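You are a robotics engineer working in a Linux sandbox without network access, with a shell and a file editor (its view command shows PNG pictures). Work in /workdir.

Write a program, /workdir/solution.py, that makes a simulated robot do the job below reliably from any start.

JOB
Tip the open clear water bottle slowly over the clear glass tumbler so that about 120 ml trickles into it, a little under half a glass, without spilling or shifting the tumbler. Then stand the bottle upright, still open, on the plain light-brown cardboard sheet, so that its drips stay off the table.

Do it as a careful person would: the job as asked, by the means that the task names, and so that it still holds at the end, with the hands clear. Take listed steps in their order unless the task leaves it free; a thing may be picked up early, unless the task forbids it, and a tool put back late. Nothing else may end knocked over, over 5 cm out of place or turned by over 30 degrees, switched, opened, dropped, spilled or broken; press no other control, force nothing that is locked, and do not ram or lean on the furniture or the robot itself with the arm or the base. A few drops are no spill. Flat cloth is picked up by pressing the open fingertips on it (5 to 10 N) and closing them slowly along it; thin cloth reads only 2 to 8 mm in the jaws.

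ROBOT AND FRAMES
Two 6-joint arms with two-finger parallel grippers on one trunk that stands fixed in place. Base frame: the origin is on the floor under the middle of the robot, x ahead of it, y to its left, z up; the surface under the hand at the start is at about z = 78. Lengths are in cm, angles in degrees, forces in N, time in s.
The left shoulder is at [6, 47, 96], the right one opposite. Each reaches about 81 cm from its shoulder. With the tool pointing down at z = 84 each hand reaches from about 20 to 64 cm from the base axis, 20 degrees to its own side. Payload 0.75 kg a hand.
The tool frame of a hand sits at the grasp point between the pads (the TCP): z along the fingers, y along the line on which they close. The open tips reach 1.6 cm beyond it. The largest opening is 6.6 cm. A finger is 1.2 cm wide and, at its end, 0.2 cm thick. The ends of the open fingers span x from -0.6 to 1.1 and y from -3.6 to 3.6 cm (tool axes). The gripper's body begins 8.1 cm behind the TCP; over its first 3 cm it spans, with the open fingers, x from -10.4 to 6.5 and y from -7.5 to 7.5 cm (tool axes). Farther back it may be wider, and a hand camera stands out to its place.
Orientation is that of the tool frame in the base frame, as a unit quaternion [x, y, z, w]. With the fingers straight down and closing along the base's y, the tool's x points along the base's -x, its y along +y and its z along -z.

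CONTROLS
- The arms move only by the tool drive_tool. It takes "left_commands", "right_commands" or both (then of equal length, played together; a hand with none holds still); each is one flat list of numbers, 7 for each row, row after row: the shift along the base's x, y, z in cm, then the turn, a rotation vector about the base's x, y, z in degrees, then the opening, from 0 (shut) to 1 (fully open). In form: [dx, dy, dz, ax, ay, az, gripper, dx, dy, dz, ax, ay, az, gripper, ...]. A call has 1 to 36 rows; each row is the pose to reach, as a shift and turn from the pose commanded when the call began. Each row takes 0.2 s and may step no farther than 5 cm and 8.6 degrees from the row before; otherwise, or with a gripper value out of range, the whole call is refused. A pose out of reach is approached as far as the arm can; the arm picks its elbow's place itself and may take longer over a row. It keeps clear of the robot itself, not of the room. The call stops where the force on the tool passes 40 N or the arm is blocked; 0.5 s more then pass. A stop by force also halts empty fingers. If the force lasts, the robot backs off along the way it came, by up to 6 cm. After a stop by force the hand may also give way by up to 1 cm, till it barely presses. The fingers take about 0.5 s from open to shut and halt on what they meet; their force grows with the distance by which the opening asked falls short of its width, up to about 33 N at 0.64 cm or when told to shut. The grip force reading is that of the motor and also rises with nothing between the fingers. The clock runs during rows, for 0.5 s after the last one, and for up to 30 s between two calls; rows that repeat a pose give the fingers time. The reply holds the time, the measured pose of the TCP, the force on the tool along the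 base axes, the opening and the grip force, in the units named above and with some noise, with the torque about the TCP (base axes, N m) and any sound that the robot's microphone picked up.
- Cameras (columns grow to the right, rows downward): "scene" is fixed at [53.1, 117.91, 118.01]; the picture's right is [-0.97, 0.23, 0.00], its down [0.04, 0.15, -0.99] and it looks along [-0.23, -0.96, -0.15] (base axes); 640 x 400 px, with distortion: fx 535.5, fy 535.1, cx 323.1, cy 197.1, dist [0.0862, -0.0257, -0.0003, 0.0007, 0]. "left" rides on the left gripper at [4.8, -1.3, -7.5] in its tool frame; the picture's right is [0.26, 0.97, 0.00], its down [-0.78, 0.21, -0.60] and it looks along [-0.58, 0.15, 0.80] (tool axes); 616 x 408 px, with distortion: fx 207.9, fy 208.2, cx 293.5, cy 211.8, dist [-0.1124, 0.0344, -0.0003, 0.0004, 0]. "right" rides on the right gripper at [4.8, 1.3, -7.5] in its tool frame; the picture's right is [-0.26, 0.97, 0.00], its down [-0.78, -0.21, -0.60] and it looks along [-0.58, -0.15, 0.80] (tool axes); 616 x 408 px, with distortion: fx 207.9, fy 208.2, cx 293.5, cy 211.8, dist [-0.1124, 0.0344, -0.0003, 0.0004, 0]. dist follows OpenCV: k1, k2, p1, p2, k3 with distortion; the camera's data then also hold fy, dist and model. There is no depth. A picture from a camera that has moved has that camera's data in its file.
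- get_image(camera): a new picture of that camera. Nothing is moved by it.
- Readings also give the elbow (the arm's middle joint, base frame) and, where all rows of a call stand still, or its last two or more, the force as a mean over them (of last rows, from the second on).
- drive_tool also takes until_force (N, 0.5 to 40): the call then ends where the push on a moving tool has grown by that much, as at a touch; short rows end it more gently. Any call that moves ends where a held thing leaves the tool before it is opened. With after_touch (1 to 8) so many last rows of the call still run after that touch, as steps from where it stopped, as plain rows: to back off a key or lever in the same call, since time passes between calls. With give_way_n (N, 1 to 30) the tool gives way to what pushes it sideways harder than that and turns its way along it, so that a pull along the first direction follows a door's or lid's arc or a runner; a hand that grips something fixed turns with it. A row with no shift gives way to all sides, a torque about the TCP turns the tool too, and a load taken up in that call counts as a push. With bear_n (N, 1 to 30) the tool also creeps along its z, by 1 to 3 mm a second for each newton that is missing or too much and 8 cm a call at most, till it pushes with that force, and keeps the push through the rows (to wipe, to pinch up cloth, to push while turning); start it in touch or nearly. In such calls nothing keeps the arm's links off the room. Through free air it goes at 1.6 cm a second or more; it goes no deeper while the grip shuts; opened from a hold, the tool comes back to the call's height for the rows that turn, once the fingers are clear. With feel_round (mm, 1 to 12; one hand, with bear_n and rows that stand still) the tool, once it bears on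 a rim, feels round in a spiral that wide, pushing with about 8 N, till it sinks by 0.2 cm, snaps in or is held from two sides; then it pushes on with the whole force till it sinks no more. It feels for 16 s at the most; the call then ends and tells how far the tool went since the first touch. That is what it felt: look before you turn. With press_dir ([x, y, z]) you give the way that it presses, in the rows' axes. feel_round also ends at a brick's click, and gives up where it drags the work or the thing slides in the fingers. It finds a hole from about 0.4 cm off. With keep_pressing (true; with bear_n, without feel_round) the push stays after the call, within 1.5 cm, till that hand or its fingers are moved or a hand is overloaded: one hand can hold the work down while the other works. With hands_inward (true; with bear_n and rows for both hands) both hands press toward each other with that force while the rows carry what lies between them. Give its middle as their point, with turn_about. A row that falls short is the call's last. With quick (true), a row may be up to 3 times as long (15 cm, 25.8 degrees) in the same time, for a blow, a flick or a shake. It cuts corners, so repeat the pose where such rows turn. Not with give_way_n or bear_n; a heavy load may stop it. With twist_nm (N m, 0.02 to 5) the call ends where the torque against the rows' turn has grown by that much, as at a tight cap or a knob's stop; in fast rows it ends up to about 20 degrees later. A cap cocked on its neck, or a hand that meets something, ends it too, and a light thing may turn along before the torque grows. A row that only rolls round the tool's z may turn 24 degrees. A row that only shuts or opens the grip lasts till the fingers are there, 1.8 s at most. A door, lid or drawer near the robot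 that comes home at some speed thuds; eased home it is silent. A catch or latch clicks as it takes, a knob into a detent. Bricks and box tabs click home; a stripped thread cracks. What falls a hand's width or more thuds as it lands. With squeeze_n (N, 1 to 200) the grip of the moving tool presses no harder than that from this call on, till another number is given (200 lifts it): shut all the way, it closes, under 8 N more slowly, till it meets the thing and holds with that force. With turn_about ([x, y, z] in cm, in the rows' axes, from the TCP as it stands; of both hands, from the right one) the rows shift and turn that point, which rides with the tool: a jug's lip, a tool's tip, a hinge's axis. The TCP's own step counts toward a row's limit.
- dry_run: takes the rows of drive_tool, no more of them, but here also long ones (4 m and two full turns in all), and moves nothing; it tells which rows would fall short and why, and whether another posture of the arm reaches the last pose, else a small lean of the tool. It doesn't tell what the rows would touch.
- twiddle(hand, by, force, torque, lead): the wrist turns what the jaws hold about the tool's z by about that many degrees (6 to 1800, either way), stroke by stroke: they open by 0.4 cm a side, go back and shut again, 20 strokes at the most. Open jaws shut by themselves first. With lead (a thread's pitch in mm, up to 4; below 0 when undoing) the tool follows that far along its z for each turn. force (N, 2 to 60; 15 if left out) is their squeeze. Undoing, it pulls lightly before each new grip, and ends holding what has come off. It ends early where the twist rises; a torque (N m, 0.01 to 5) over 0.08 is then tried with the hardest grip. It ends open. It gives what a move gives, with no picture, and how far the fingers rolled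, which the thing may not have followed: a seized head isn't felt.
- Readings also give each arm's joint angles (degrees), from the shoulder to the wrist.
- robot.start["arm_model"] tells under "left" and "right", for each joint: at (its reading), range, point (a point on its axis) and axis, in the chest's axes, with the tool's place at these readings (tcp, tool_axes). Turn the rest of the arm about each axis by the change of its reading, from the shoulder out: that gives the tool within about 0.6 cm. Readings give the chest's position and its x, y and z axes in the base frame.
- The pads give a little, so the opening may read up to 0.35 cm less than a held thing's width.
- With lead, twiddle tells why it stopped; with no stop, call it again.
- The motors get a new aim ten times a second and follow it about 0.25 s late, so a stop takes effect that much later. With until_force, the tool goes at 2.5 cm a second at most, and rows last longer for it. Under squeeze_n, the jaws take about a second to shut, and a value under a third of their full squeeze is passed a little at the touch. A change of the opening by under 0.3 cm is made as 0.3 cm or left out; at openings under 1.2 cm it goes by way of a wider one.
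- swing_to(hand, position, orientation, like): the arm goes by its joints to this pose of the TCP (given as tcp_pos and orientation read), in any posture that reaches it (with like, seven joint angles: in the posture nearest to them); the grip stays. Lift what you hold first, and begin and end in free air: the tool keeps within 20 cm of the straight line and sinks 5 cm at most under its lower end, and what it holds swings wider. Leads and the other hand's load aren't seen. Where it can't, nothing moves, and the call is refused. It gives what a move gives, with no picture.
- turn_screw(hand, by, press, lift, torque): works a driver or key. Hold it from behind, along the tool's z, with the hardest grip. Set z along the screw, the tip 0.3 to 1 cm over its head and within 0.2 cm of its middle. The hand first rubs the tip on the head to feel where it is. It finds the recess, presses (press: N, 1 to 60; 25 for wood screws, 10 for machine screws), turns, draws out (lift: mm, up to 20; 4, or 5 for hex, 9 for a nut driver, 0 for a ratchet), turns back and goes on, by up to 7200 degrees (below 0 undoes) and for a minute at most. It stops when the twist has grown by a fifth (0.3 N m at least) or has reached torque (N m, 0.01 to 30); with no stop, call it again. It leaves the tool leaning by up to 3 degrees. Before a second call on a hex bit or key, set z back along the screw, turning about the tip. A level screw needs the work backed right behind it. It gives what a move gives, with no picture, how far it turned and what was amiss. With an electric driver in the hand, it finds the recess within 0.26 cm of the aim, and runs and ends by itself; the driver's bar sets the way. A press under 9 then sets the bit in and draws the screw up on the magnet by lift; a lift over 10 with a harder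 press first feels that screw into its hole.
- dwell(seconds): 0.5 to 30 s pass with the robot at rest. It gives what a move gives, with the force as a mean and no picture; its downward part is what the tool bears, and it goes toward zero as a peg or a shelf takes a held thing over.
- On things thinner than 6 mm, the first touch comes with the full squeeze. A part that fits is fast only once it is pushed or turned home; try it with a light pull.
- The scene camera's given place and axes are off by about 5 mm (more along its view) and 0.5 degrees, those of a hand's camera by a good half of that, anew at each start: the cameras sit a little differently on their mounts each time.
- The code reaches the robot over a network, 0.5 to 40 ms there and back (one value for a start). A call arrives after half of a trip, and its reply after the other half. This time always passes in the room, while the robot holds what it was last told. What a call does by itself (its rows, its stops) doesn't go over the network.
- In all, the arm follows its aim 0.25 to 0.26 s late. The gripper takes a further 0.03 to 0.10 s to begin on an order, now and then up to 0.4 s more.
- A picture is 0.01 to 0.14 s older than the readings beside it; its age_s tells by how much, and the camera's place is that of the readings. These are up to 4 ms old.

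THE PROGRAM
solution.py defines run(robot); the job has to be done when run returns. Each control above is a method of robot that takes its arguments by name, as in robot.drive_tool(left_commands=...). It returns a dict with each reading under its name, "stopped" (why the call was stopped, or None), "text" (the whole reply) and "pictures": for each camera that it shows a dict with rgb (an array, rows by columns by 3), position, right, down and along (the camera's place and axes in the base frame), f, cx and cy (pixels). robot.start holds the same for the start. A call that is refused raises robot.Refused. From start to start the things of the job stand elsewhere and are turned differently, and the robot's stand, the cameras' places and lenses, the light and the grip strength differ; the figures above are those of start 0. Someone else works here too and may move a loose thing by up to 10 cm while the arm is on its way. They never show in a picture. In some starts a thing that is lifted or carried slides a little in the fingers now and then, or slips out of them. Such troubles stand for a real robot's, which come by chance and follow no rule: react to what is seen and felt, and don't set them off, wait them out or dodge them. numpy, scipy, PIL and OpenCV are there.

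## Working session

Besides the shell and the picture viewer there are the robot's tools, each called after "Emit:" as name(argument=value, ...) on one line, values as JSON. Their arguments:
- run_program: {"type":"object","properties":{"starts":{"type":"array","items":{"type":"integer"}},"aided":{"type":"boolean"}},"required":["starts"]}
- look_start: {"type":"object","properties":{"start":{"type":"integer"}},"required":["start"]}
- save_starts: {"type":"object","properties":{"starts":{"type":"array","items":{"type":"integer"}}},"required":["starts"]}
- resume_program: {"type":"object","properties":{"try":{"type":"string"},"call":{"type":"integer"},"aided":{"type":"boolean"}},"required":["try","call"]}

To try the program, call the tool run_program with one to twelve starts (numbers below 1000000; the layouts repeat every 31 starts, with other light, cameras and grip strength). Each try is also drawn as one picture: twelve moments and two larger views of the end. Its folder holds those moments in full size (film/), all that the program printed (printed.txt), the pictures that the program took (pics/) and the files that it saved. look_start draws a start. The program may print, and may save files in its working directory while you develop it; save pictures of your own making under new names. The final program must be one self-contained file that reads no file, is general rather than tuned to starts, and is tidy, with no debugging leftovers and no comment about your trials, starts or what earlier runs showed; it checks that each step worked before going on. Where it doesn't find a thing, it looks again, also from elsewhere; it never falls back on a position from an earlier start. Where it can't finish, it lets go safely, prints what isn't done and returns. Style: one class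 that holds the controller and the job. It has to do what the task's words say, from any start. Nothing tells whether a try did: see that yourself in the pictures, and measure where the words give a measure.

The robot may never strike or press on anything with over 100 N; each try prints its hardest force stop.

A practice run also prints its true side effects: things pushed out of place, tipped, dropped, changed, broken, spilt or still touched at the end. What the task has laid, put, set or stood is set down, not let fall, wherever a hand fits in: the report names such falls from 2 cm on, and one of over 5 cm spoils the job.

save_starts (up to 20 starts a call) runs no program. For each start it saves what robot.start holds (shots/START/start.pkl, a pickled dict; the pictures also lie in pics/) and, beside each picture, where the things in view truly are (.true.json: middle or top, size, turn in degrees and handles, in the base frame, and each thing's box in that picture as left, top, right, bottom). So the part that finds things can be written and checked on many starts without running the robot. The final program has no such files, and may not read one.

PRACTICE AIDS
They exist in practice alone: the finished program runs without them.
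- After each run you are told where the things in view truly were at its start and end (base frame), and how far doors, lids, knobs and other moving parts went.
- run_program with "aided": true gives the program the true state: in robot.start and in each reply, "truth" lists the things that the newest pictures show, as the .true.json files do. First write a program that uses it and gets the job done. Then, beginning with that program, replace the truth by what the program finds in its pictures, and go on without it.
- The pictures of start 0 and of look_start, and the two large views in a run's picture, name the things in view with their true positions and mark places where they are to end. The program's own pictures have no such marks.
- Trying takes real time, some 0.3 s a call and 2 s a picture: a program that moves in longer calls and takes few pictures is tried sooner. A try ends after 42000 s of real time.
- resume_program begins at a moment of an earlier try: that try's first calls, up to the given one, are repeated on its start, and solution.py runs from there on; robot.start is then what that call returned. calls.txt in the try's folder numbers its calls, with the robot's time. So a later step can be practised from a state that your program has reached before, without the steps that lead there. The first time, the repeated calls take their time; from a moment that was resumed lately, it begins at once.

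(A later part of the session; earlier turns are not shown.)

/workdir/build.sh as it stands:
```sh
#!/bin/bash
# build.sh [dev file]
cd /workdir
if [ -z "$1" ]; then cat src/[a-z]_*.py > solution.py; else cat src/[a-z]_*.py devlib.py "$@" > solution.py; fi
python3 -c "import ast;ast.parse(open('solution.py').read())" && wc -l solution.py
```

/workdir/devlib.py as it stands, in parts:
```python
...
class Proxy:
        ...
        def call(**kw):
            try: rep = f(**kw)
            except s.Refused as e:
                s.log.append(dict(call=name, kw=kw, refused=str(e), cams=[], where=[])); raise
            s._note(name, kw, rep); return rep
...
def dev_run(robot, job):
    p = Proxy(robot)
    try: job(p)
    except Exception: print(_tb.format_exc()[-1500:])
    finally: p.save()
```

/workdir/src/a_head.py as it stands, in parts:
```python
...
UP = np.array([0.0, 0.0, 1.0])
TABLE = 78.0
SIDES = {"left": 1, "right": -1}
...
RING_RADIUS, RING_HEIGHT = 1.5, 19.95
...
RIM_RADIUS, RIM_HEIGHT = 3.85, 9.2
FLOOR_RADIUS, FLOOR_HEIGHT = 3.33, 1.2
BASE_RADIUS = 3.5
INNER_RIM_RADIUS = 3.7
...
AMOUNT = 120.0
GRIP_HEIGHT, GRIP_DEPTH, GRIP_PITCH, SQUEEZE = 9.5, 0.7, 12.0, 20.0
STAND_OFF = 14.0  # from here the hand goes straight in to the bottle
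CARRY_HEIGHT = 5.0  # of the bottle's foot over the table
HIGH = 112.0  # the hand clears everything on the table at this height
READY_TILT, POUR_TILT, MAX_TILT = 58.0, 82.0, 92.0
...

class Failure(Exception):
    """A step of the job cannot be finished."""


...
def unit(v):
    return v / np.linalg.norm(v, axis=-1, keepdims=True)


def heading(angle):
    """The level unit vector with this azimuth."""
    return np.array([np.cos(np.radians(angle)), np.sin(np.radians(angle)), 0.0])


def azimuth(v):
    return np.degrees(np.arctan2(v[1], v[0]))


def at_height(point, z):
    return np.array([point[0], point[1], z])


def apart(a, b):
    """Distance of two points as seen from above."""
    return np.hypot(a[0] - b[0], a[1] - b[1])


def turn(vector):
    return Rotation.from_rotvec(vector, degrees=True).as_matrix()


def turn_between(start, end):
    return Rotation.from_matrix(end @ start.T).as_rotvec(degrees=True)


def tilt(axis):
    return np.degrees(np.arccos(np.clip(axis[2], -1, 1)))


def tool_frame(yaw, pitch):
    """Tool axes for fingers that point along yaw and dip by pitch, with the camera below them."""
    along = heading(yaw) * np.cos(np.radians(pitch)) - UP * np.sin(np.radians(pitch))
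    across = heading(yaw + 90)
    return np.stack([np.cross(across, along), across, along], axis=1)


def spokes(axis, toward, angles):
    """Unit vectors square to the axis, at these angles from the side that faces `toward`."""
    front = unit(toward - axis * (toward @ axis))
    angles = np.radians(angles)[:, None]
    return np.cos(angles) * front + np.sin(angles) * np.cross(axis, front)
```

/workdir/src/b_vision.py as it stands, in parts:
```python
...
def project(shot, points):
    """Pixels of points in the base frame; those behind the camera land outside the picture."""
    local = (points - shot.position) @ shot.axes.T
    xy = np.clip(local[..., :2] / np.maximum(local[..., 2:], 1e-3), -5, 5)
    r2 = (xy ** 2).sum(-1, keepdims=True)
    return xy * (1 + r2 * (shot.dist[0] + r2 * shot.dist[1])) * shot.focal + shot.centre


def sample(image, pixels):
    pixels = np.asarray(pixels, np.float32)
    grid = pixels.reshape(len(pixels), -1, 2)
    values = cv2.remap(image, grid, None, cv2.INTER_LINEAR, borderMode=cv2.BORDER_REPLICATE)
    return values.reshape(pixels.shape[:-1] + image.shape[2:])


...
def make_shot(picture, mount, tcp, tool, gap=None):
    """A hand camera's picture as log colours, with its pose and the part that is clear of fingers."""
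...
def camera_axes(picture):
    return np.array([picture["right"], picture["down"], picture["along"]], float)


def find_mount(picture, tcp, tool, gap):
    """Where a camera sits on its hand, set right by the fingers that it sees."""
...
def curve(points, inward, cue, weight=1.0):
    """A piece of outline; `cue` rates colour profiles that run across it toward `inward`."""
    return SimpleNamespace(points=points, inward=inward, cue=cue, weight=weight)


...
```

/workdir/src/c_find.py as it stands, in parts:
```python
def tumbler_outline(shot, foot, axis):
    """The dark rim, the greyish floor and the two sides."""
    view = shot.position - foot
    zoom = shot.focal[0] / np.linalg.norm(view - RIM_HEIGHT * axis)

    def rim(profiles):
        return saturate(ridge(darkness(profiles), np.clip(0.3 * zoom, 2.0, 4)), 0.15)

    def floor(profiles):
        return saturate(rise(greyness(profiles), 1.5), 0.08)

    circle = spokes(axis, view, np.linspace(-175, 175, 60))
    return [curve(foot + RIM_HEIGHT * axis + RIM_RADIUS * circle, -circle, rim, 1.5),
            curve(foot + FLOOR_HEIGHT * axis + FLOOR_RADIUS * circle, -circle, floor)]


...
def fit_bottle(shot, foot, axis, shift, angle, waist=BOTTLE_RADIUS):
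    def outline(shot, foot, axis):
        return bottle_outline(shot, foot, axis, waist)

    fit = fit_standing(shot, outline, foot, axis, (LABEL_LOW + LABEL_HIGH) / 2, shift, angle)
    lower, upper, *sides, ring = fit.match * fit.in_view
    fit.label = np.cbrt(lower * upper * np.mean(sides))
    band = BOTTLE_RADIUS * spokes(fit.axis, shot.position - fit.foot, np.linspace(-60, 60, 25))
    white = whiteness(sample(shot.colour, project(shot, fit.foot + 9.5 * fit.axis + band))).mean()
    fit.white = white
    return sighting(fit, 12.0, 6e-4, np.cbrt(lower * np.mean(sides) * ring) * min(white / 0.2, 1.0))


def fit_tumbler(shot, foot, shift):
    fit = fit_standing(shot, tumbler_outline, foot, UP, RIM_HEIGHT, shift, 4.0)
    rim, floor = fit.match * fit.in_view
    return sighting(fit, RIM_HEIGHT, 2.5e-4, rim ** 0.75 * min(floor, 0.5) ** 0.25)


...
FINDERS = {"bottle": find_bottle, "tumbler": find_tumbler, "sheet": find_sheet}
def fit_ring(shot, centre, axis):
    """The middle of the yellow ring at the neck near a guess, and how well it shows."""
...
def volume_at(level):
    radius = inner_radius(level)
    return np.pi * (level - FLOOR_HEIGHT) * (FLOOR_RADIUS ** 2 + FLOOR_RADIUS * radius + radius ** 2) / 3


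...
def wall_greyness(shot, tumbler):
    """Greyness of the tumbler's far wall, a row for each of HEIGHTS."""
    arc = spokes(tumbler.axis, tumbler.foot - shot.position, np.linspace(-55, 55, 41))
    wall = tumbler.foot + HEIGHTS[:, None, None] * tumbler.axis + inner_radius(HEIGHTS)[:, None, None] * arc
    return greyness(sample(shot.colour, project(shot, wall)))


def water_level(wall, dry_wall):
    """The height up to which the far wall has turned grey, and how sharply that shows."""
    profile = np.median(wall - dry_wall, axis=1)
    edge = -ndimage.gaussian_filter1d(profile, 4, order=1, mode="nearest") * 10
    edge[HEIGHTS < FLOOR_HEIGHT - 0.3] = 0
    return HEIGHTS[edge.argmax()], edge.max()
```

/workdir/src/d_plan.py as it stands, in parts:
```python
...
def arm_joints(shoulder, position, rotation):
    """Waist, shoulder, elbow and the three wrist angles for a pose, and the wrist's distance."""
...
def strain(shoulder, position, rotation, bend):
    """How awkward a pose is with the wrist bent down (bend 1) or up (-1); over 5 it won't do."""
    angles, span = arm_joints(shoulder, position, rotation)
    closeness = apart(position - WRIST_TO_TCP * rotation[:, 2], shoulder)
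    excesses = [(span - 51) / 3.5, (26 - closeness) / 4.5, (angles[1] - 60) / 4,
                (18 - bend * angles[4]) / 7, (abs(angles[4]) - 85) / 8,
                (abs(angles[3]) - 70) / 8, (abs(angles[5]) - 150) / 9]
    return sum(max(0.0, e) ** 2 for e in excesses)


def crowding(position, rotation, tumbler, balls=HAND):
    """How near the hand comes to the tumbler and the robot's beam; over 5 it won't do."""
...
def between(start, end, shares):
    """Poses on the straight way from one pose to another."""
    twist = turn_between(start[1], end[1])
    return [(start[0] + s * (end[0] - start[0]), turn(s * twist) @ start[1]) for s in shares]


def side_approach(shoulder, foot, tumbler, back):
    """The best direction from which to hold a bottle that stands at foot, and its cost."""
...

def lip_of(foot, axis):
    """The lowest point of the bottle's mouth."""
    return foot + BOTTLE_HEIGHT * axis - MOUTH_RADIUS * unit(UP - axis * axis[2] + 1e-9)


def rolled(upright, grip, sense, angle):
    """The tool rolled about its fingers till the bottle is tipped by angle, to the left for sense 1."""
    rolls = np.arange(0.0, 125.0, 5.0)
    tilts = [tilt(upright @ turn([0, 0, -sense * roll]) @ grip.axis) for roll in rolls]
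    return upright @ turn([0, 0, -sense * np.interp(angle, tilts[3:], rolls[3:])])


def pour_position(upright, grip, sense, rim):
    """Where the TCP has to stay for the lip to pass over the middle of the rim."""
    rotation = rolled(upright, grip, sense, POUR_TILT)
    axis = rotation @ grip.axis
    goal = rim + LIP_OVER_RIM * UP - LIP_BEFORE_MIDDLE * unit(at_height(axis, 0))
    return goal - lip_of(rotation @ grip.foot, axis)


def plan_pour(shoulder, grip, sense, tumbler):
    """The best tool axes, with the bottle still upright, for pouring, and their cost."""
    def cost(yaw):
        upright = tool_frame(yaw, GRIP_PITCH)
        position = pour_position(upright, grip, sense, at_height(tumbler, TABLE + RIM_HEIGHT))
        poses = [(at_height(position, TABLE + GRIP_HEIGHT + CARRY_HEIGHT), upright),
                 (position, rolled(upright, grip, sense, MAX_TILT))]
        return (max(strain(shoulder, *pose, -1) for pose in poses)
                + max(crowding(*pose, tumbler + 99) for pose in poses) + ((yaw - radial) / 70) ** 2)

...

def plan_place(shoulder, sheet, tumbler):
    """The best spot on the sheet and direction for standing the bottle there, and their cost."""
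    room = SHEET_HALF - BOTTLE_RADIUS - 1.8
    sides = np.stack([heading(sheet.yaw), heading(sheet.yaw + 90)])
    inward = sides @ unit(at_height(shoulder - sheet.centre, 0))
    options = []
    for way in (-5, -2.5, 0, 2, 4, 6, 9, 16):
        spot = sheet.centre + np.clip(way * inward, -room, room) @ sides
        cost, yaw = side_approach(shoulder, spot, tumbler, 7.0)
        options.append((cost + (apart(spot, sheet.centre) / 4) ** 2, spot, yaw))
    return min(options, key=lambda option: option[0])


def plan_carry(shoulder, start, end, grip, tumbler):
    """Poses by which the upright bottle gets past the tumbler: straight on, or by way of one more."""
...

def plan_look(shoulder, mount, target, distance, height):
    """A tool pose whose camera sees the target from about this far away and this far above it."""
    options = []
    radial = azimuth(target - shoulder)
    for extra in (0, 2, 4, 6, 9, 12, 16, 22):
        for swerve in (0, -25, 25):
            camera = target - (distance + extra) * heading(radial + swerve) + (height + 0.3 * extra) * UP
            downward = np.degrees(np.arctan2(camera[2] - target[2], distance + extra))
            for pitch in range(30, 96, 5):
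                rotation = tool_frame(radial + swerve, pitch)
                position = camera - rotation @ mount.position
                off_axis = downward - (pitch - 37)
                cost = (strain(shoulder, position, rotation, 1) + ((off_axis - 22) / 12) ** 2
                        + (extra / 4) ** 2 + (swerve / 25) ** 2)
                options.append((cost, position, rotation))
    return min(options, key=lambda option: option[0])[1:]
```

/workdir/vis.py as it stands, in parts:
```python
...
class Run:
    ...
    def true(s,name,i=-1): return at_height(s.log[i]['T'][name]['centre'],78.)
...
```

```bash
cd /workdir && python3 - <<'E'
s=open('src/a_head.py').read()
s=s.replace("FLOOR_RADIUS, FLOOR_HEIGHT = 3.33, 1.2\nBASE_RADIUS = 3.5","FLOOR_RADIUS, FLOOR_HEIGHT = 3.34, 1.2\nBASE_RADIUS = 3.37")
s=s.replace("CARRY_HEIGHT = 5.0","CARRY_HEIGHT = 5.5").replace("HIGH = 112.0","HIGH = 113.0")
s=s.replace('''

class Failure''','''
# Where to search, and the poses to search from: x, y to the hand's own side, z, yaw, pitch.
AREA = np.array([16.0, -48.0]), np.array([70.0, 40.0])
SURVEYS = [[(26, 17, 113, 0, 88), (29, 17, 117, -14, 62)],
           [(24, 28, 113, -35, 92), (38, 12, 116, 0, 80), (36, 24, 115, -40, 60)],
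           [(22, 12, 115, 20, 85), (30, 12, 116, 15, 55), (44, 20, 113, -20, 75)]]
PARKED = (27, 34, 115, -25, 70)

# The estimate: each arm's joint offsets, then x and y of each thing.
SLOTS = {"left": slice(0, 7), "right": slice(7, 14),
         "bottle": slice(14, 16), "tumbler": slice(16, 18), "sheet": slice(18, 20)}
JOINT_ERRORS = np.array([0.9, 1.0, 0.0, 1.2, 2.8, 2.0, 2.4])


class Failure''')
open('src/a_head.py','w').write(s)
s=open('src/c_find.py').read()
s=s.replace('''    return [curve(foot + RIM_HEIGHT * axis + RIM_RADIUS * circle, -circle, rim, 1.5),
            curve(foot + FLOOR_HEIGHT * axis + FLOOR_RADIUS * circle, -circle, floor)]''','''    return [curve(foot + RIM_HEIGHT * axis + RIM_RADIUS * circle, -circle, rim, 1.5),
            curve(foot + FLOOR_HEIGHT * axis + FLOOR_RADIUS * circle, -circle, floor),
            curve(foot + BASE_RADIUS * circle[20:40], -circle[20:40], floor, 0.4)]''').replace("The dark rim, the greyish floor and the two sides.","The dark rim, the greyish floor and the near edge of the base.").replace("rim, floor = fit.match * fit.in_view","rim, floor, _ = fit.match * fit.in_view")
s=s.replace("    fit.white = white\n","").replace("min(white / 0.2, 1.0)","min(white / 0.4, 1.0)")
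open('src/c_find.py','w').write(s)

s=open('src/d_plan.py').read()
s=s.replace('''    return sum(max(0.0, e) ** 2 for e in excesses)
''','''    return sum(max(0.0, e) ** 2 for e in excesses)
''').replace("excesses = [(span - 51) / 3.5,","excesses = [(span - 51) / 3.5, (span - 58) / 0.7,").replace("(angles[1] - 60) / 4,\n","(min(angles[1], 75) - 62) / 5,\n")
s=s.replace('''        return (max(strain(shoulder, *pose, -1) for pose in poses)
                + max(crowding(*pose, tumbler + 99) for pose in poses) + ((yaw - radial) / 70) ** 2)''','''        return max(strain(shoulder, *pose, -1) for pose in poses) + ((yaw - radial) / 70) ** 2''')
s=s[:s.index('def plan_look')]+'''def plan_look(shoulder, mount, points, target, distance, elevation, toward=None, lowest=0.0):
    """A tool pose that has all points in clear view, from about this far off the target and this
    steeply, and if given in about the direction `toward`. The TCP stays above `lowest`."""
    options = []
    radial = azimuth(target - shoulder)
    toward = radial if toward is None else toward
    for bearing in radial + np.arange(-40, 41, 20):
        for extra in (0, 2, 4, 7, 10, 14, 19, 25):
            camera = target + (distance + extra) * (np.tan(np.radians(elevation)) * UP - heading(bearing))
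            camera[2] = max(camera[2], lowest + 4)
            wish = (extra / 4) ** 2 + ((bearing - toward) / 30) ** 2
            for swerve in (-8, 0, 8):
                for pitch in range(30, 100, 6):
                    rotation = tool_frame(bearing + swerve, pitch)
                    position = camera - rotation @ mount.position
                    margin = sample(mount.margins, project(mount.view, (points - position) @ rotation)[None]).min()
                    if margin > 0:
                        cost = wish + (max(24 - margin, 0) / 8) ** 2 + strain(shoulder, position, rotation, 1)
                        options.append((cost, position, rotation))
    if not options:
        raise Failure("no place to watch from")
    return min(options, key=lambda option: option[0])[1:]


def joint_lines(model, angles):
    """Direction and a point of each joint's axis at these readings, in the chest's axes."""
    rotation, origin = np.eye(3), np.zeros(3)
    axes, points = [], []
    for at, angle, axis, point in zip(model["at"], angles, model["axis"], model["point"]):
        axes.append(rotation @ axis)
        points.append(rotation @ point + origin)
        step = turn((angle - at) * axes[-1])
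        rotation, origin = step @ rotation, step @ (origin - points[-1]) + points[-1]
    return np.array(axes), np.array(points)
'''
open('src/d_plan.py','w').write(s)
E
cat > src/e_job.py <<'E'


# ---------------------------------------------------------------- the robot and its job

class Pourer:
    """Drives both arms, keeps an estimate of where things are, and does the job step by step."""

    def __init__(self, robot):
        self.robot, self.reading = robot, robot.start
        self.models = robot.start["arm_model"]
        self.chest = np.array(robot.start["chest position"])
        self.shoulders = {hand: self.chest + self.models[hand]["point"][1] for hand in SIDES}
        self.opening = {hand: 1.0 for hand in SIDES}
        self.mounts = {hand: find_mount(robot.start["pictures"][hand], *self.raw_pose(hand), self.gap(hand))
                       for hand in SIDES}
        self.state = np.zeros(20)
        self.cover = np.diag(np.r_[JOINT_ERRORS, JOINT_ERRORS, np.full(6, 30.0)] ** 2)
        self.sheet_yaw = 0.0
        self.hand = self.watcher = None  # the hand that pours, and the one that looks on
        self.grip = None  # the held bottle's foot and axis in the tool's frame
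        self.poured = 0.0

    # ------------------------------------------------------------ readings and the estimate

    def raw_pose(self, hand):
        return (np.array(self.reading[hand + "_tcp_pos"]),
                Rotation.from_quat(self.reading[hand + "_orientation"]).as_matrix())

    def gap(self, hand):
        return self.reading[hand + "_finger_gap"]

    def joints(self, hand):
        axes, points = joint_lines(self.models[hand], self.reading[hand + "_joint angles"])
        return axes, points + self.chest

    def corrected(self, hand, position, rotation):
        """A pose as the motors give it, set right by the estimated joint offsets."""
        axes, points = self.joints(hand)
        offsets = self.state[SLOTS[hand]]
        return (position + np.radians(offsets) @ np.cross(axes, position - points),
                turn(offsets @ axes) @ rotation)

    def pose(self, hand):
        return self.corrected(hand, *self.raw_pose(hand))

    def place(self, name):
        return at_height(self.state[SLOTS[name]], TABLE)

    def look(self, hand):
        picture = self.robot.get_image(camera=hand)["pictures"][hand]
        mount = self.mounts[hand]
        tool = camera_axes(picture).T @ mount.axes
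        pose = self.corrected(hand, picture["position"] - tool @ mount.given, tool)
        shot = make_shot(picture, mount, *pose, self.gap(hand))
        shot.hand, shot.joints, shot.state = hand, self.joints(hand), self.state.copy()
        return shot

    def sway(self, hand, joints, point):
        """How a point that is reckoned from this hand moves with each entry of the estimate."""
        slopes = np.zeros((3, len(self.state)))
        slopes[:, SLOTS[hand]] = np.radians(np.cross(joints[0], point - joints[1])).T
        return slopes

    def update(self, slopes, wanted):
        """A Kalman step toward slopes @ state = wanted, in units of the noise, unless that is unlikely."""
        surprise = wanted - slopes @ self.state
        spread = np.linalg.inv(slopes @ self.cover @ slopes.T + np.eye(len(wanted)))
        if surprise @ spread @ surprise > 30:
            return False
        gain = self.cover @ slopes.T @ spread
        self.state = self.state + gain @ surprise
        self.cover = self.cover - gain @ slopes @ self.cover
        return True

    def loosen(self, name, amount):
        self.cover[SLOTS[name], SLOTS[name]] += np.diag(np.ones_like(self.state[SLOTS[name]]) * amount ** 2)

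    def learn(self, shot, name, fit):
        """Take in one sighting of a thing that stands on the table, also if it has been moved."""
        weights = sight_weights(fit.point - shot.position, fit.depth_noise)
        leaning = np.zeros((2, len(self.state)))
        leaning[:, SLOTS[shot.hand]] = np.cross(shot.joints[0], fit.axis).T[:2]
        slopes = np.vstack([weights @ self.sway(shot.hand, shot.joints, fit.point), leaning / 2])
        wanted = slopes @ shot.state + np.r_[weights @ ((TABLE + fit.height) * UP - fit.point),
                                             -np.degrees(fit.axis[:2]) / 2]
        slopes[:3, SLOTS[name]] = -weights[:, :2]
        self.loosen(shot.hand, 0.06 * JOINT_ERRORS)
        if not self.update(slopes, wanted):
            cover = self.cover.copy()
            self.loosen(name, 20.0)
            if not self.update(slopes, wanted):
                self.cover = cover
                return False
        if name == "sheet":
            self.sheet_yaw = fit.yaw
        return True

    def spot(self, shot, name, reach=13.0):
        """Look for a thing round its last place and take in where it is now."""
        place = self.place(name)[:2]
        fit = FINDERS[name](shot, place - reach, np.minimum(place + reach, AREA[1]))
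        return fit if fit is not None and self.learn(shot, name, fit) else None

    def held_bottle(self):
        position, rotation = self.pose(self.hand)
        return position + rotation @ self.grip.foot, rotation @ self.grip.axis

    # ------------------------------------------------------------ moving

    def send(self, rows, **options):
        commands = {hand + "_commands": np.c_[steps, np.full(len(steps), self.opening[hand])].ravel().tolist()
                    for hand, steps in rows.items()}
        self.reading = self.robot.drive_tool(**commands, **options)
        return self.reading["stopped"]

    def drive(self, paths, **options):
        """Play a row of poses for each hand, as steps from where that hand is measured to be."""
        now = {hand: self.pose(hand) for hand in paths}
        return self.send({hand: [np.r_[p - now[hand][0], turn_between(now[hand][1], r)] for p, r in path]
                          for hand, path in paths.items()}, **options)

    def way_to(self, hand, goal):
        """How far the hand is from a pose; 2.5 degrees count as a centimetre."""
        position, rotation = self.pose(hand)
        return max(np.linalg.norm(goal[0] - position), np.linalg.norm(turn_between(rotation, goal[1])) / 2.5)

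    def move(self, goals, step=3.0, leg=12, within=1.0):
        """Go straight to a pose for each hand, by `step` a row and `leg` rows a call."""
        stops = tries = 0
        rest = max(self.way_to(*item) for item in goals.items())
        while rest > within and tries < 4:
            rows = int(np.ceil(rest / step))
            shares = np.r_[np.arange(1, rows + 1) / rows, 1][:leg + 1 if rows <= leg else leg]
            stops += bool(self.drive({hand: between(self.pose(hand), goal, shares)
                                      for hand, goal in goals.items()}))
            if stops > 2:
                raise Failure("an arm was stopped: " + self.reading["stopped"])
            before, rest = rest, max(self.way_to(*item) for item in goals.items())
            tries += rows <= leg or rest > before - step
        return rest <= within

    def rise(self, hand):
        position, rotation = self.pose(hand)
        if position[2] < HIGH - 3:
            self.move({hand: (at_height(position, HIGH), rotation)}, within=2.5)

    def swing(self, hand, position, rotation):
        """Change between the postures with the wrist bent down and up, high over the table."""
        angles = arm_joints(self.shoulders[hand], position, rotation)[0]
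        like = np.insert(angles, 2, 0.0) * [-SIDES[hand], 1, 1, 1, -SIDES[hand], 1, -SIDES[hand]]
        self.reading = self.robot.swing_to(hand=hand, position=position.tolist(), like=like.tolist(),
                                           orientation=Rotation.from_matrix(rotation).as_quat().tolist())

    def bent_up(self, hand):
        angles = self.reading[hand + "_joint angles"]
        return angles[5] * np.cos(np.radians(angles[4])) < 0

    def go_over(self, hand, position, rotation, bend=1):
        """Bring the empty hand to this pose's place, high over the table."""
        self.rise(hand)
        position = at_height(position, max(position[2], HIGH))
        if self.bent_up(hand) != (bend < 0):
            here = self.pose(hand)[0]
            outward = azimuth(position - self.shoulders[hand])
            spot = at_height(self.shoulders[hand] + 42 * heading(outward), HIGH)
            self.swing(hand, spot, tool_frame(outward, 60 if bend > 0 else 0))
        self.move({hand: (position, rotation)}, within=2.0)

    def roll(self, angle, rows):
        """Tip the bottle on by this angle, or back, with the wrist alone."""
        axis = self.raw_pose(self.hand)[1][:, 2] * SIDES[self.hand]
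        return self.send({self.hand: [np.r_[0, 0, 0, share * angle * axis]
                                      for share in np.arange(1, rows + 1) / rows]})

    def set_fingers(self, opening):
        self.opening[self.hand] = opening
        self.send({self.hand: np.zeros((4, 6))}, squeeze_n=SQUEEZE)

    @staticmethod
    def side_pose(hand, x, y, z, yaw, pitch):
        return np.array([x, y * SIDES[hand], z], float), tool_frame(yaw * SIDES[hand], pitch)

    # ------------------------------------------------------------ finding the things

    def survey(self, names):
        """Look over the table with both hands, from more places if need be, till all is found."""
        for hand in SIDES:
            self.rise(hand)
            if self.bent_up(hand):
                self.go_over(hand, *self.side_pose(hand, *PARKED))
        seen = {name: [] for name in names}
        for poses in SURVEYS:
            for pose in poses:
                self.move({hand: self.side_pose(hand, *pose) for hand in SIDES}, within=2.0)
                for shot in [self.look(hand) for hand in SIDES]:
                    for name in names:
                        fit = FINDERS[name](shot, *AREA)
                        seen[name] += [(shot, fit)] if fit is not None else []
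            agreed = {name: agreeing(seen[name]) for name in names}
            if all(len(group) > 1 for group in agreed.values()):
                break
        for name, group in agreed.items():
            self.loosen(name, 20.0)
            if not any([self.learn(shot, name, fit) for shot, fit in group]):
                raise Failure(f"the {name} was not found")

    def choose_hand(self):
        """Give the bottle to the arm that can best take it, pour and set it down."""
        def cost(hand):
            shoulder, tumbler = self.shoulders[hand], self.place("tumbler")
            return (side_approach(shoulder, self.place("bottle"), tumbler, STAND_OFF)[0]
                    + 2 * plan_pour(shoulder, usual_grip(), -SIDES[hand], tumbler)[0]
                    + plan_place(shoulder, self.place("sheet"), self.sheet_yaw, tumbler)[0])

        self.hand, self.watcher = sorted(SIDES, key=cost)

    def watch(self, points, target, distance, elevation, toward=None, lowest=0.0):
        """Put the watching hand where it has these points in view."""
        hand = self.watcher
        pose = plan_look(self.shoulders[hand], self.mounts[hand], points, target, distance, elevation,
                         toward, lowest)
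        self.go_over(hand, *pose)
        self.move({hand: pose}, within=0.6)

    # ------------------------------------------------------------ taking the bottle

    def reach_for_bottle(self):
        """Come down behind the bottle. Gives the approach's direction, or None if things have moved."""
        hand, bottle, tumbler = self.hand, self.place("bottle"), self.place("tumbler")
        _, yaw = side_approach(self.shoulders[hand], bottle, tumbler, STAND_OFF)
        position, rotation = bottle + GRIP_HEIGHT * UP - STAND_OFF * heading(yaw), tool_frame(yaw, GRIP_PITCH)
        self.go_over(self.watcher, *self.side_pose(self.watcher, *PARKED))
        self.go_over(hand, position, tool_frame(yaw, 0), -1)
        for height in (104.0, 96.0, position[2] + 1):
            shot = self.look(self.watcher)
            for name in ("bottle", "tumbler"):
                self.spot(shot, name)
            if max(apart(bottle, self.place("bottle")), apart(tumbler, self.place("tumbler"))) > 2.5:
                return None
            self.move({hand: (at_height(position, height), rotation)}, step=2.0, leg=5, within=1.2)
        return yaw

    def close_in(self, yaw):
        """Steer the open fingers round the bottle by the hand's own camera."""
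        hand = self.hand
        stages = [STAND_OFF, 9.0, 5.5, 3.2, 1.2, -GRIP_DEPTH]
        planned = self.place("bottle")
        for attempt in range(16):
            shot = self.look(hand)
            fit = fit_bottle(shot, foot if attempt else planned, axis if attempt else UP,
                             *((0.5, 1.5) if attempt else (1.5, 4.0)))
            if fit.label < 0.3 or apart(fit.foot, planned) > 4:
                return False
            foot, axis = fit.foot, fit.axis
            middle = foot + GRIP_HEIGHT * axis
            rotation = turn(np.degrees(np.cross(UP, axis))) @ tool_frame(yaw, GRIP_PITCH)
            way = unit(np.cross(rotation[:, 1], axis))
            offset = middle - shot.tcp
            ahead, aside, above = offset @ way, offset @ rotation[:, 1], offset @ axis
            lined_up = abs(aside) < max(0.25, 0.1 * ahead) and abs(above) < max(0.6, 0.2 * ahead)
            if lined_up and ahead < 0.45 - GRIP_DEPTH:
                self.grip = SimpleNamespace(foot=(foot - shot.tcp) @ shot.tool, axis=axis @ shot.tool)
                return True
            back = next((s for s in stages if s < ahead - 1.0), stages[-1]) if lined_up else max(ahead, stages[-1])
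            goal = middle - back * way, rotation
            rows = int(np.ceil(self.way_to(hand, goal)))
            if self.drive({hand: between(self.pose(hand), goal, np.r_[np.arange(1, rows + 1) / rows, 1])}):
                return False
        return False

    def back_off(self, distance):
        """Draw the open hand straight back and a little up, then rise."""
        start, rotation = self.pose(self.hand)
        way = 0.3 * UP - unit(at_height(rotation[:, 2], 0))
        for done in [d for d in (1.0, 2.0, 3.5) if d < distance] + [distance]:
            self.move({self.hand: (start + done * way, rotation)}, step=1.0, leg=4, within=0.5 if done < 4 else 1.5)
        self.rise(self.hand)

    def measure_grip(self):
        """See how the bottle lies in the fingers. False if it is not there."""
        if self.gap(self.hand) < 4.5:
            return False
        shot = self.look(self.hand)
        foot, axis = shot.tcp + shot.tool @ self.grip.foot, shot.tool @ self.grip.axis
        fits = [fit_bottle(shot, foot, axis, shift, angle, self.gap(self.hand) / 2 + 0.05)
                for shift, angle in ((0.3, 1.5), (1.0, 5.0))]
        fit = max(fits, key=lambda fit: fit.label)
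        if fit.label > 0.25:
            self.grip = SimpleNamespace(foot=(fit.foot - shot.tcp) @ shot.tool, axis=fit.axis @ shot.tool)
        return fit.label > 0.25

    def upright(self, yaw):
        """Tool axes that point along yaw and hold the bottle upright."""
        rotation = tool_frame(yaw, GRIP_PITCH)
        return turn(np.degrees(np.cross(rotation @ self.grip.axis, UP))) @ rotation

    def holding_at(self, foot, yaw):
        rotation = self.upright(yaw)
        return foot - rotation @ self.grip.foot, rotation

    def take_bottle(self):
        for _ in range(4):
            self.choose_hand()
            yaw = self.reach_for_bottle()
            if yaw is not None and self.close_in(yaw):
                self.set_fingers(0.0)
                if self.measure_grip():
                    foot = self.held_bottle()[0]
                    self.move({self.hand: self.holding_at(foot + CARRY_HEIGHT * UP, yaw)}, step=1.0, leg=3)
                    if self.measure_grip():
                        return
                self.set_fingers(1.0)
            self.grip = None
            if yaw is not None:
                ahead = (self.place("bottle") - self.pose(self.hand)[0]) @ heading(yaw)
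                self.back_off(max(9.0 - ahead, 1.0))
            self.survey(["bottle", "tumbler"])
        raise Failure("the bottle could not be picked up")

    def carry(self, goal):
        hand = self.hand
        for pose in plan_carry(self.shoulders[hand], self.pose(hand), goal, self.grip, self.place("tumbler")):
            self.move({hand: pose}, step=1.5, leg=4)

    # ------------------------------------------------------------ pouring

    def tipped(self):
        return tilt(self.held_bottle()[1])

    def sight_ring(self, shot):
        """Set the two arms' estimates right against each other by the ring at the bottle's neck."""
        foot, axis = self.held_bottle()
        expected = foot + RING_HEIGHT * axis
        centre, match = fit_ring(shot, expected, axis)
        if match < 0.15:
            return False
        weights = sight_weights(centre - shot.position, 1.2e-3)
        slopes = weights @ (self.sway(shot.hand, shot.joints, centre)
                            - self.sway(self.hand, self.joints(self.hand), expected))
        self.loosen(self.hand, 0.25 * JOINT_ERRORS)
        return self.update(slopes, slopes @ self.state + weights @ (expected - centre))

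    def get_ready(self):
        """Bring the mouth over the tumbler, tipped to just short of pouring. Gives the tumbler as seen."""
        hand, sense = self.hand, -SIDES[self.hand]
        tumbler = self.place("tumbler")
        _, rotation = plan_pour(self.shoulders[hand], self.grip, sense, tumbler)
        upright = self.upright(azimuth(rotation[:, 2]))

        def position():
            return pour_position(upright, self.grip, sense, self.place("tumbler") + RIM_HEIGHT * UP)

        carried = at_height(position(), TABLE + CARRY_HEIGHT - (upright @ self.grip.foot)[2])
        self.carry((carried, upright))
        pouring = azimuth(rolled(upright, self.grip, sense, POUR_TILT) @ self.grip.axis)
        circle = spokes(UP, heading(0), np.arange(0, 360, 45))
        points = tumbler + np.vstack([3.5 * circle, 4 * circle + RIM_HEIGHT * UP, 2.5 * circle + 17 * UP])
        self.watch(points, tumbler + RIM_HEIGHT * UP, 20.0, 26.0, (pouring + 360) % 360 - 180)
        shot = self.look(self.watcher)
        seen = self.spot(shot, "tumbler")
        if seen is None:
            raise Failure("the tumbler is not in view")
        seen.dry_wall = wall_greyness(shot, seen)
        self.move({hand: (carried, rolled(upright, self.grip, sense, READY_TILT - 15))}, step=1.2, leg=6)
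        for _ in range(3):
            self.move({hand: (position(), rolled(upright, self.grip, sense, READY_TILT))}, step=0.8, leg=6, within=0.4)
            self.sight_ring(self.look(self.watcher))
        return seen

    def measure_water(self, seen):
        shot = self.look(self.watcher)
        return shot, water_level(wall_greyness(shot, seen), seen.dry_wall)

    def pour(self):
        seen = self.get_ready()
        history = []
        while self.tipped() < MAX_TILT:
            shot, (level, edge) = self.measure_water(seen)
            volume = max(volume_at(level), 0) if edge > 0.12 else 0.0
            history.append((self.reading["time_s"], volume))
            (t0, v0), (t1, v1) = history[max(len(history) - 4, 0)], history[-1]
            rate = (v1 - v0) / max(t1 - t0, 0.5)
            self.trace(level, edge, volume, rate, shot)
            if volume + 1.2 * rate >= AMOUNT:
                break
            self.roll(1.2 if volume < 5 else np.clip(0.5 + 0.15 * (6 - rate), 0, 1.0), 2)
        self.roll(-14, 3)
        self.roll(READY_TILT - self.tipped(), 6)
        shot, (level, edge) = self.measure_water(seen)
        self.poured = volume_at(level)
        self.trace(level, edge, self.poured, 0, shot)
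        position, rotation = self.pose(self.hand)
        upright = self.upright(azimuth(rotation[:, 2]))
        carried = at_height(position, TABLE + CARRY_HEIGHT - (upright @ self.grip.foot)[2])
        self.move({self.hand: (carried, rolled(upright, self.grip, -SIDES[self.hand], READY_TILT - 15))}, step=1.0, leg=3)
        self.move({self.hand: (carried, upright)}, step=1.5, leg=6)

    def trace(self, *values):
        pass

    # ------------------------------------------------------------ setting the bottle down

    def lower(self, foot, yaw):
        """Lower the bottle till the table stops it."""
        self.move({self.hand: self.holding_at(foot + 2.0 * UP, yaw)}, step=0.8, leg=3, within=0.5)
        stalls = 0
        for _ in range(20):
            height = self.held_bottle()[0][2]
            stopped = self.drive({self.hand: [self.holding_at(at_height(foot, height - s), yaw) for s in (0.25, 0.5)]})
            sunk = height - self.held_bottle()[0][2]
            stalls = stalls + 1 if sunk < 0.12 and height < TABLE + 1.5 else 0
            if stalls == 3 or stopped:
                return True
        return False

    def stand_bottle(self):
        hand, sheet = self.hand, self.place("sheet")
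        circle = spokes(UP, heading(0), np.arange(0, 360, 45))
        self.watch(sheet + 12 * circle, sheet, 22.0, 55.0, lowest=HIGH)
        self.spot(self.look(self.watcher), "sheet")
        self.measure_grip()
        _, foot, yaw = plan_place(self.shoulders[hand], self.place("sheet"), self.sheet_yaw, self.place("tumbler"))
        self.carry(self.holding_at(foot + CARRY_HEIGHT * UP, yaw))
        self.spot(self.look(self.watcher), "sheet")
        self.measure_grip()
        self.lower(foot, yaw)
        self.set_fingers(1.0)
        self.grip = None
        self.back_off(8.0)
        self.look(self.watcher)

    def do_job(self):
        self.survey(["bottle", "tumbler", "sheet"])
        self.take_bottle()
        self.pour()
        self.stand_bottle()


def run(robot):
    Pourer(robot).do_job()
E
cat >> src/c_find.py <<'E'


def sight_weights(ray, depth_noise):
    """Rows that turn an error of a sighted point into units of its noise, across and along the ray."""
    distance = np.linalg.norm(ray)
    return np.vstack([spokes(unit(ray), UP, [0, 90]) / (0.1 + 0.005 * distance),
                      unit(ray) / (0.1 + depth_noise * distance ** 2)])


def agreeing(sightings):
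    """The best group of (shot, fit) pairs that put a thing at the same place, best first."""
    groups = [[s for s in sightings if apart(s[1].point, fit.point) < 8] for _, fit in sightings]
    group = max(groups, key=lambda group: sum(fit.quality ** 2 for _, fit in group), default=[])
    return sorted(group, key=lambda s: -s[1].quality)
E
python3 - <<'E'
s=open('/workdir/src/d_plan.py').read()
s=s.replace("def plan_place(shoulder, sheet, tumbler):","def plan_place(shoulder, centre, sheet_yaw, tumbler):").replace("sheet.yaw","sheet_yaw").replace("sheet.centre","centre")
s=s.replace('''def lip_of''','''def usual_grip():
    """The bottle's foot and axis in the tool's frame when it is held as planned."""
    rotation = tool_frame(0, GRIP_PITCH)
    return SimpleNamespace(foot=(-GRIP_HEIGHT * UP - GRIP_DEPTH * heading(0)) @ rotation, axis=UP @ rotation)


def lip_of''')
open('/workdir/src/d_plan.py','w').write(s)
E
cat > dev1.py <<'E'
def true_err(r,P):
    return ' '.join(f"{n[0]}{(P.place(n)-r.true(m))[:2]}" for n,m in [('bottle','water bottle'),('tumbler','tumbler'),('sheet','packing board')] if m in r.truth)
class Dev(Pourer):
    def __init__(s,r):
        Pourer.__init__(s,r); r.log[0]['mounts']={h:dict(axes=m.axes,given=m.given,position=m.position) for h,m in s.mounts.items()}
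        for n in 'survey choose_hand reach_for_bottle close_in measure_grip take_bottle carry get_ready sight_ring pour lower stand_bottle back_off watch set_fingers'.split(): s.wrap(n)
    def say(s,*a):
        t=' '.join(str(x) for x in a); s.robot.log[-1].setdefault('say',[]).append(t); open('say.txt','a').write(f"[{len(s.robot.log)-1} {s.reading['time_s']}] {t}\n")
    def wrap(s,n):
        f=getattr(s,n)
        def g(*a,**k):
            v=f(*a,**k); r=s.robot; b=r.truth.get('water bottle',{})
            o=f"{n} -> {v if not isinstance(v,SimpleNamespace) else ''} {s.hand}"
            if n in('survey','watch','reach_for_bottle','sight_ring'): o+=' '+true_err(r,s)
            if s.grip is not None and s.hand:
                ft,ax=s.held_bottle(); u=usual_grip()
                o+=f" gap {s.gap(s.hand)} grip {s.grip.foot+9.5*s.grip.axis} {np.degrees(np.cross(u.axis,s.grip.axis))} mid {ft+10.65*ax} tilt {tilt(ax):.1f}"
            if n in('measure_grip','sight_ring','close_in','stand_bottle'): o+=f" TRUE {b.get('centre')} {b.get('tilt')}"
            s.say(o); return v
        setattr(s,n,g)
    def look(s,h):
        sh=Pourer.look(s,h); d=s.robot.log[-1]; d['shot']=(sh.tcp,sh.tool); d['state']=s.state.copy(); d['grip']=None if s.grip is None else (s.grip.foot,s.grip.axis); d['hand']=s.hand
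        d['held']=None if s.grip is None else s.held_bottle(); return sh
    def send(s,rows,**k):
        v=Pourer.send(s,rows,**k); s.robot.log[-1]['pose']={h:s.pose(h) for h in SIDES}
        if v: s.say('STOP',v[:110])
        return v
    def trace(s,level,edge,volume,rate,shot):
        ft,ax=s.held_bottle(); b=s.robot.truth.get('water bottle',{}); c,m=fit_ring(shot,ft+RING_HEIGHT*ax,ax)
        s.say(f"tilt {tilt(ax):.1f} ({b.get('tilt')}) level {level:.2f} edge {edge:.2f} vol {volume:.0f} rate {rate:.1f} lip {lip_of(ft,ax)-s.place('tumbler')-9.2*UP} ring {c-ft-RING_HEIGHT*ax} {m:.2f}")
def job(r):
    P=Dev(r)
    try: P.do_job()
    finally: print(P.hand,'poured',round(P.poured),'calls',len(r.log),'stops',sum(bool(d.get('stopped')) for d in r.log))
def run(robot): dev_run(robot,job)
E
./build.sh dev1.py
```

```text
1224 solution.py
```

Emit:
run_program(starts=[14,8], aided=true)

```text
start 14: the program ran to its end; ended at 137 s after 168 calls; force stops 0; side effects: none; picture: runs/007_start14/film.png
truly, at the start (base frame, cm): water bottle middle [50.1, 2.1, 88.6], turned -22.0 degrees; tumbler middle [33.4, 11.2, 82.6], turned 110.0 degrees; packing board middle [34.4, -13.7, 78.1], turned 2.0 degrees; kitchen scale tare button middle [54.4, -27.5, 79.9], slid to -0.0 (shut 0.0, open 0.2)
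truly, at the end (base frame, cm): water bottle middle [35.5, -14.0, 88.9], turned 6.0 degrees; tumbler middle [33.4, 11.2, 82.6], turned 110.0 degrees; packing board middle [34.4, -13.7, 78.1], turned 2.0 degrees; kitchen scale tare button middle [54.4, -27.5, 79.9], slid to -0.0 (shut 0.0, open 0.2); kitchen scale middle [63.0, -22.0, 78.9], turned -90.0 degrees
truly, parts that move: kitchen scale tare button slides from 0 (shut) to 2 (open) mm: -0 at the start, -0 to -0 on the way, -0 at the end; poetry book cover turns from 0 (shut) to 180 (open) degrees: -0 at the start, -0 to -0 on the way, -0 at the end; spray bottle trigger turns from 0 (shut) to 20 (open) degrees: -0 at the start, -0 to -0 on the way, -0 at the end; middle table drawer slides from 0 (shut) to 330 (open) mm: 0 at the start, 0 to 0 on the way, 0 at the end; desk fan speed dial turns from 0 (shut) to 120 (open) degrees: 0 at the start, 0 to 0 on the way, 0 at the end; left table drawer slides from 0 (shut) to 330 (open) mm: 0 at the start, 0 to 0 on the way, 0 at the end
right poured 123 calls 169 stops 0

start 8: the program ran to its end; ended at 55 s after 49 calls; force stops 0; side effects: water is still touched; picture: runs/007_start8/film.png
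truly, at the start (base frame, cm): water bottle middle [49.5, 8.5, 88.6], turned 35.0 degrees; tumbler middle [58.3, 22.5, 82.6], turned -58.0 degrees; packing board middle [35.2, -14.6, 78.1], turned 146.0 degrees; kitchen scale tare button middle [54.4, -22.5, 79.9], slid to -0.0 (shut 0.0, open 0.2)
truly, at the end (base frame, cm): water bottle middle [65.0, 32.3, 94.2], turned 62.0 degrees; tumbler middle [58.3, 22.5, 82.6], turned -58.0 degrees; packing board middle [35.2, -14.6, 78.1], turned 146.0 degrees; poetry book cover middle [63.0, 41.6, 81.1], turned to -0.0 degrees (shut 0.0, open 180.0); book middle [63.0, 41.2, 79.5], turned -90.0 degrees; book label middle [78.2, 40.0, 78.0], turned -90.0 degrees; sponge middle [82.5, 23.5, 79.6]; paste tub lid middle [86.5, 37.0, 82.6], turned -90.0 degrees; paste tub middle [86.5, 37.0, 80.4], turned -90.0 degrees; lid middle [63.0, 5.0, 78.6], turned -90.0 degrees; paste brush middle [95.0, 34.0, 78.7], turned -86.0 degrees; pencil middle [81.5, 6.0, 78.4], turned -81.0 degrees; kitchen scale middle [63.0, -17.0, 78.9], turned -90.0 degrees; spray bottle trigger middle [81.7, -6.6, 100.5], turned to -0.0 degrees (shut 0.0, open 20.0); kitchen scale tare button middle [54.4, -22.5, 79.9], slid to -0.0 (shut 0.0, open 0.2); desk fan speed dial middle [94.5, 10.0, 82.7], turned to 0.0 degrees (shut 0.0, open 120.0)
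truly, parts that move: kitchen scale tare button slides from 0 (shut) to 2 (open) mm: -0 at the start, -0 to -0 on the way, -0 at the end; poetry book cover turns from 0 (shut) to 180 (open) degrees: -0 at the start, -0 to -0 on the way, -0 at the end; middle table drawer slides from 0 (shut) to 330 (open) mm: 0 at the start, 0 to 0 on the way, 0 at the end; left table drawer slides from 0 (shut) to 330 (open) mm: 0 at the start, 0 to 0 on the way, 0 at the end; spray bottle trigger turns from 0 (shut) to 20 (open) degrees: -0 at the start, -0 to -0 on the way, -0 at the end; desk fan speed dial turns from 0 (shut) to 120 (open) degrees: 0 at the start, 0 to 0 on the way, 0 at the end; desk fan vanes turns from 0 (shut) to 180 (open) degrees: -0 at the start, -0 to -0 on the way, -0 at the end
left poured 0 calls 50 stops 0
Traceback (most recent call last):
  File "solution.py", line 1187, in dev_run
    try: job(p)
         ~~~^^^
  File "solution.py", line 1222, in job
    try: P.do_job()
         ~~~~~~~~^^
  File "solution.py", line 1147, in do_job
    self.pour()
    ~~~~~~~~~^^
  File "solution.py", line 1201, in g
    v=f(*a,**k); r=s.robot; b=r.truth.get('water bottle',{})
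  File "solution.py", line 1087, in pour
    seen = self.get_ready()
  File "solution.py", line 1201, in g
    v=f(*a,**k); r=s.robot; b=r.truth.get('water bottle',{})
  File "solution.py", line 1074, in get_ready
    raise Failure("the tumbler is not in view")
<run_path>.Failure: the tumbler is not in view
```

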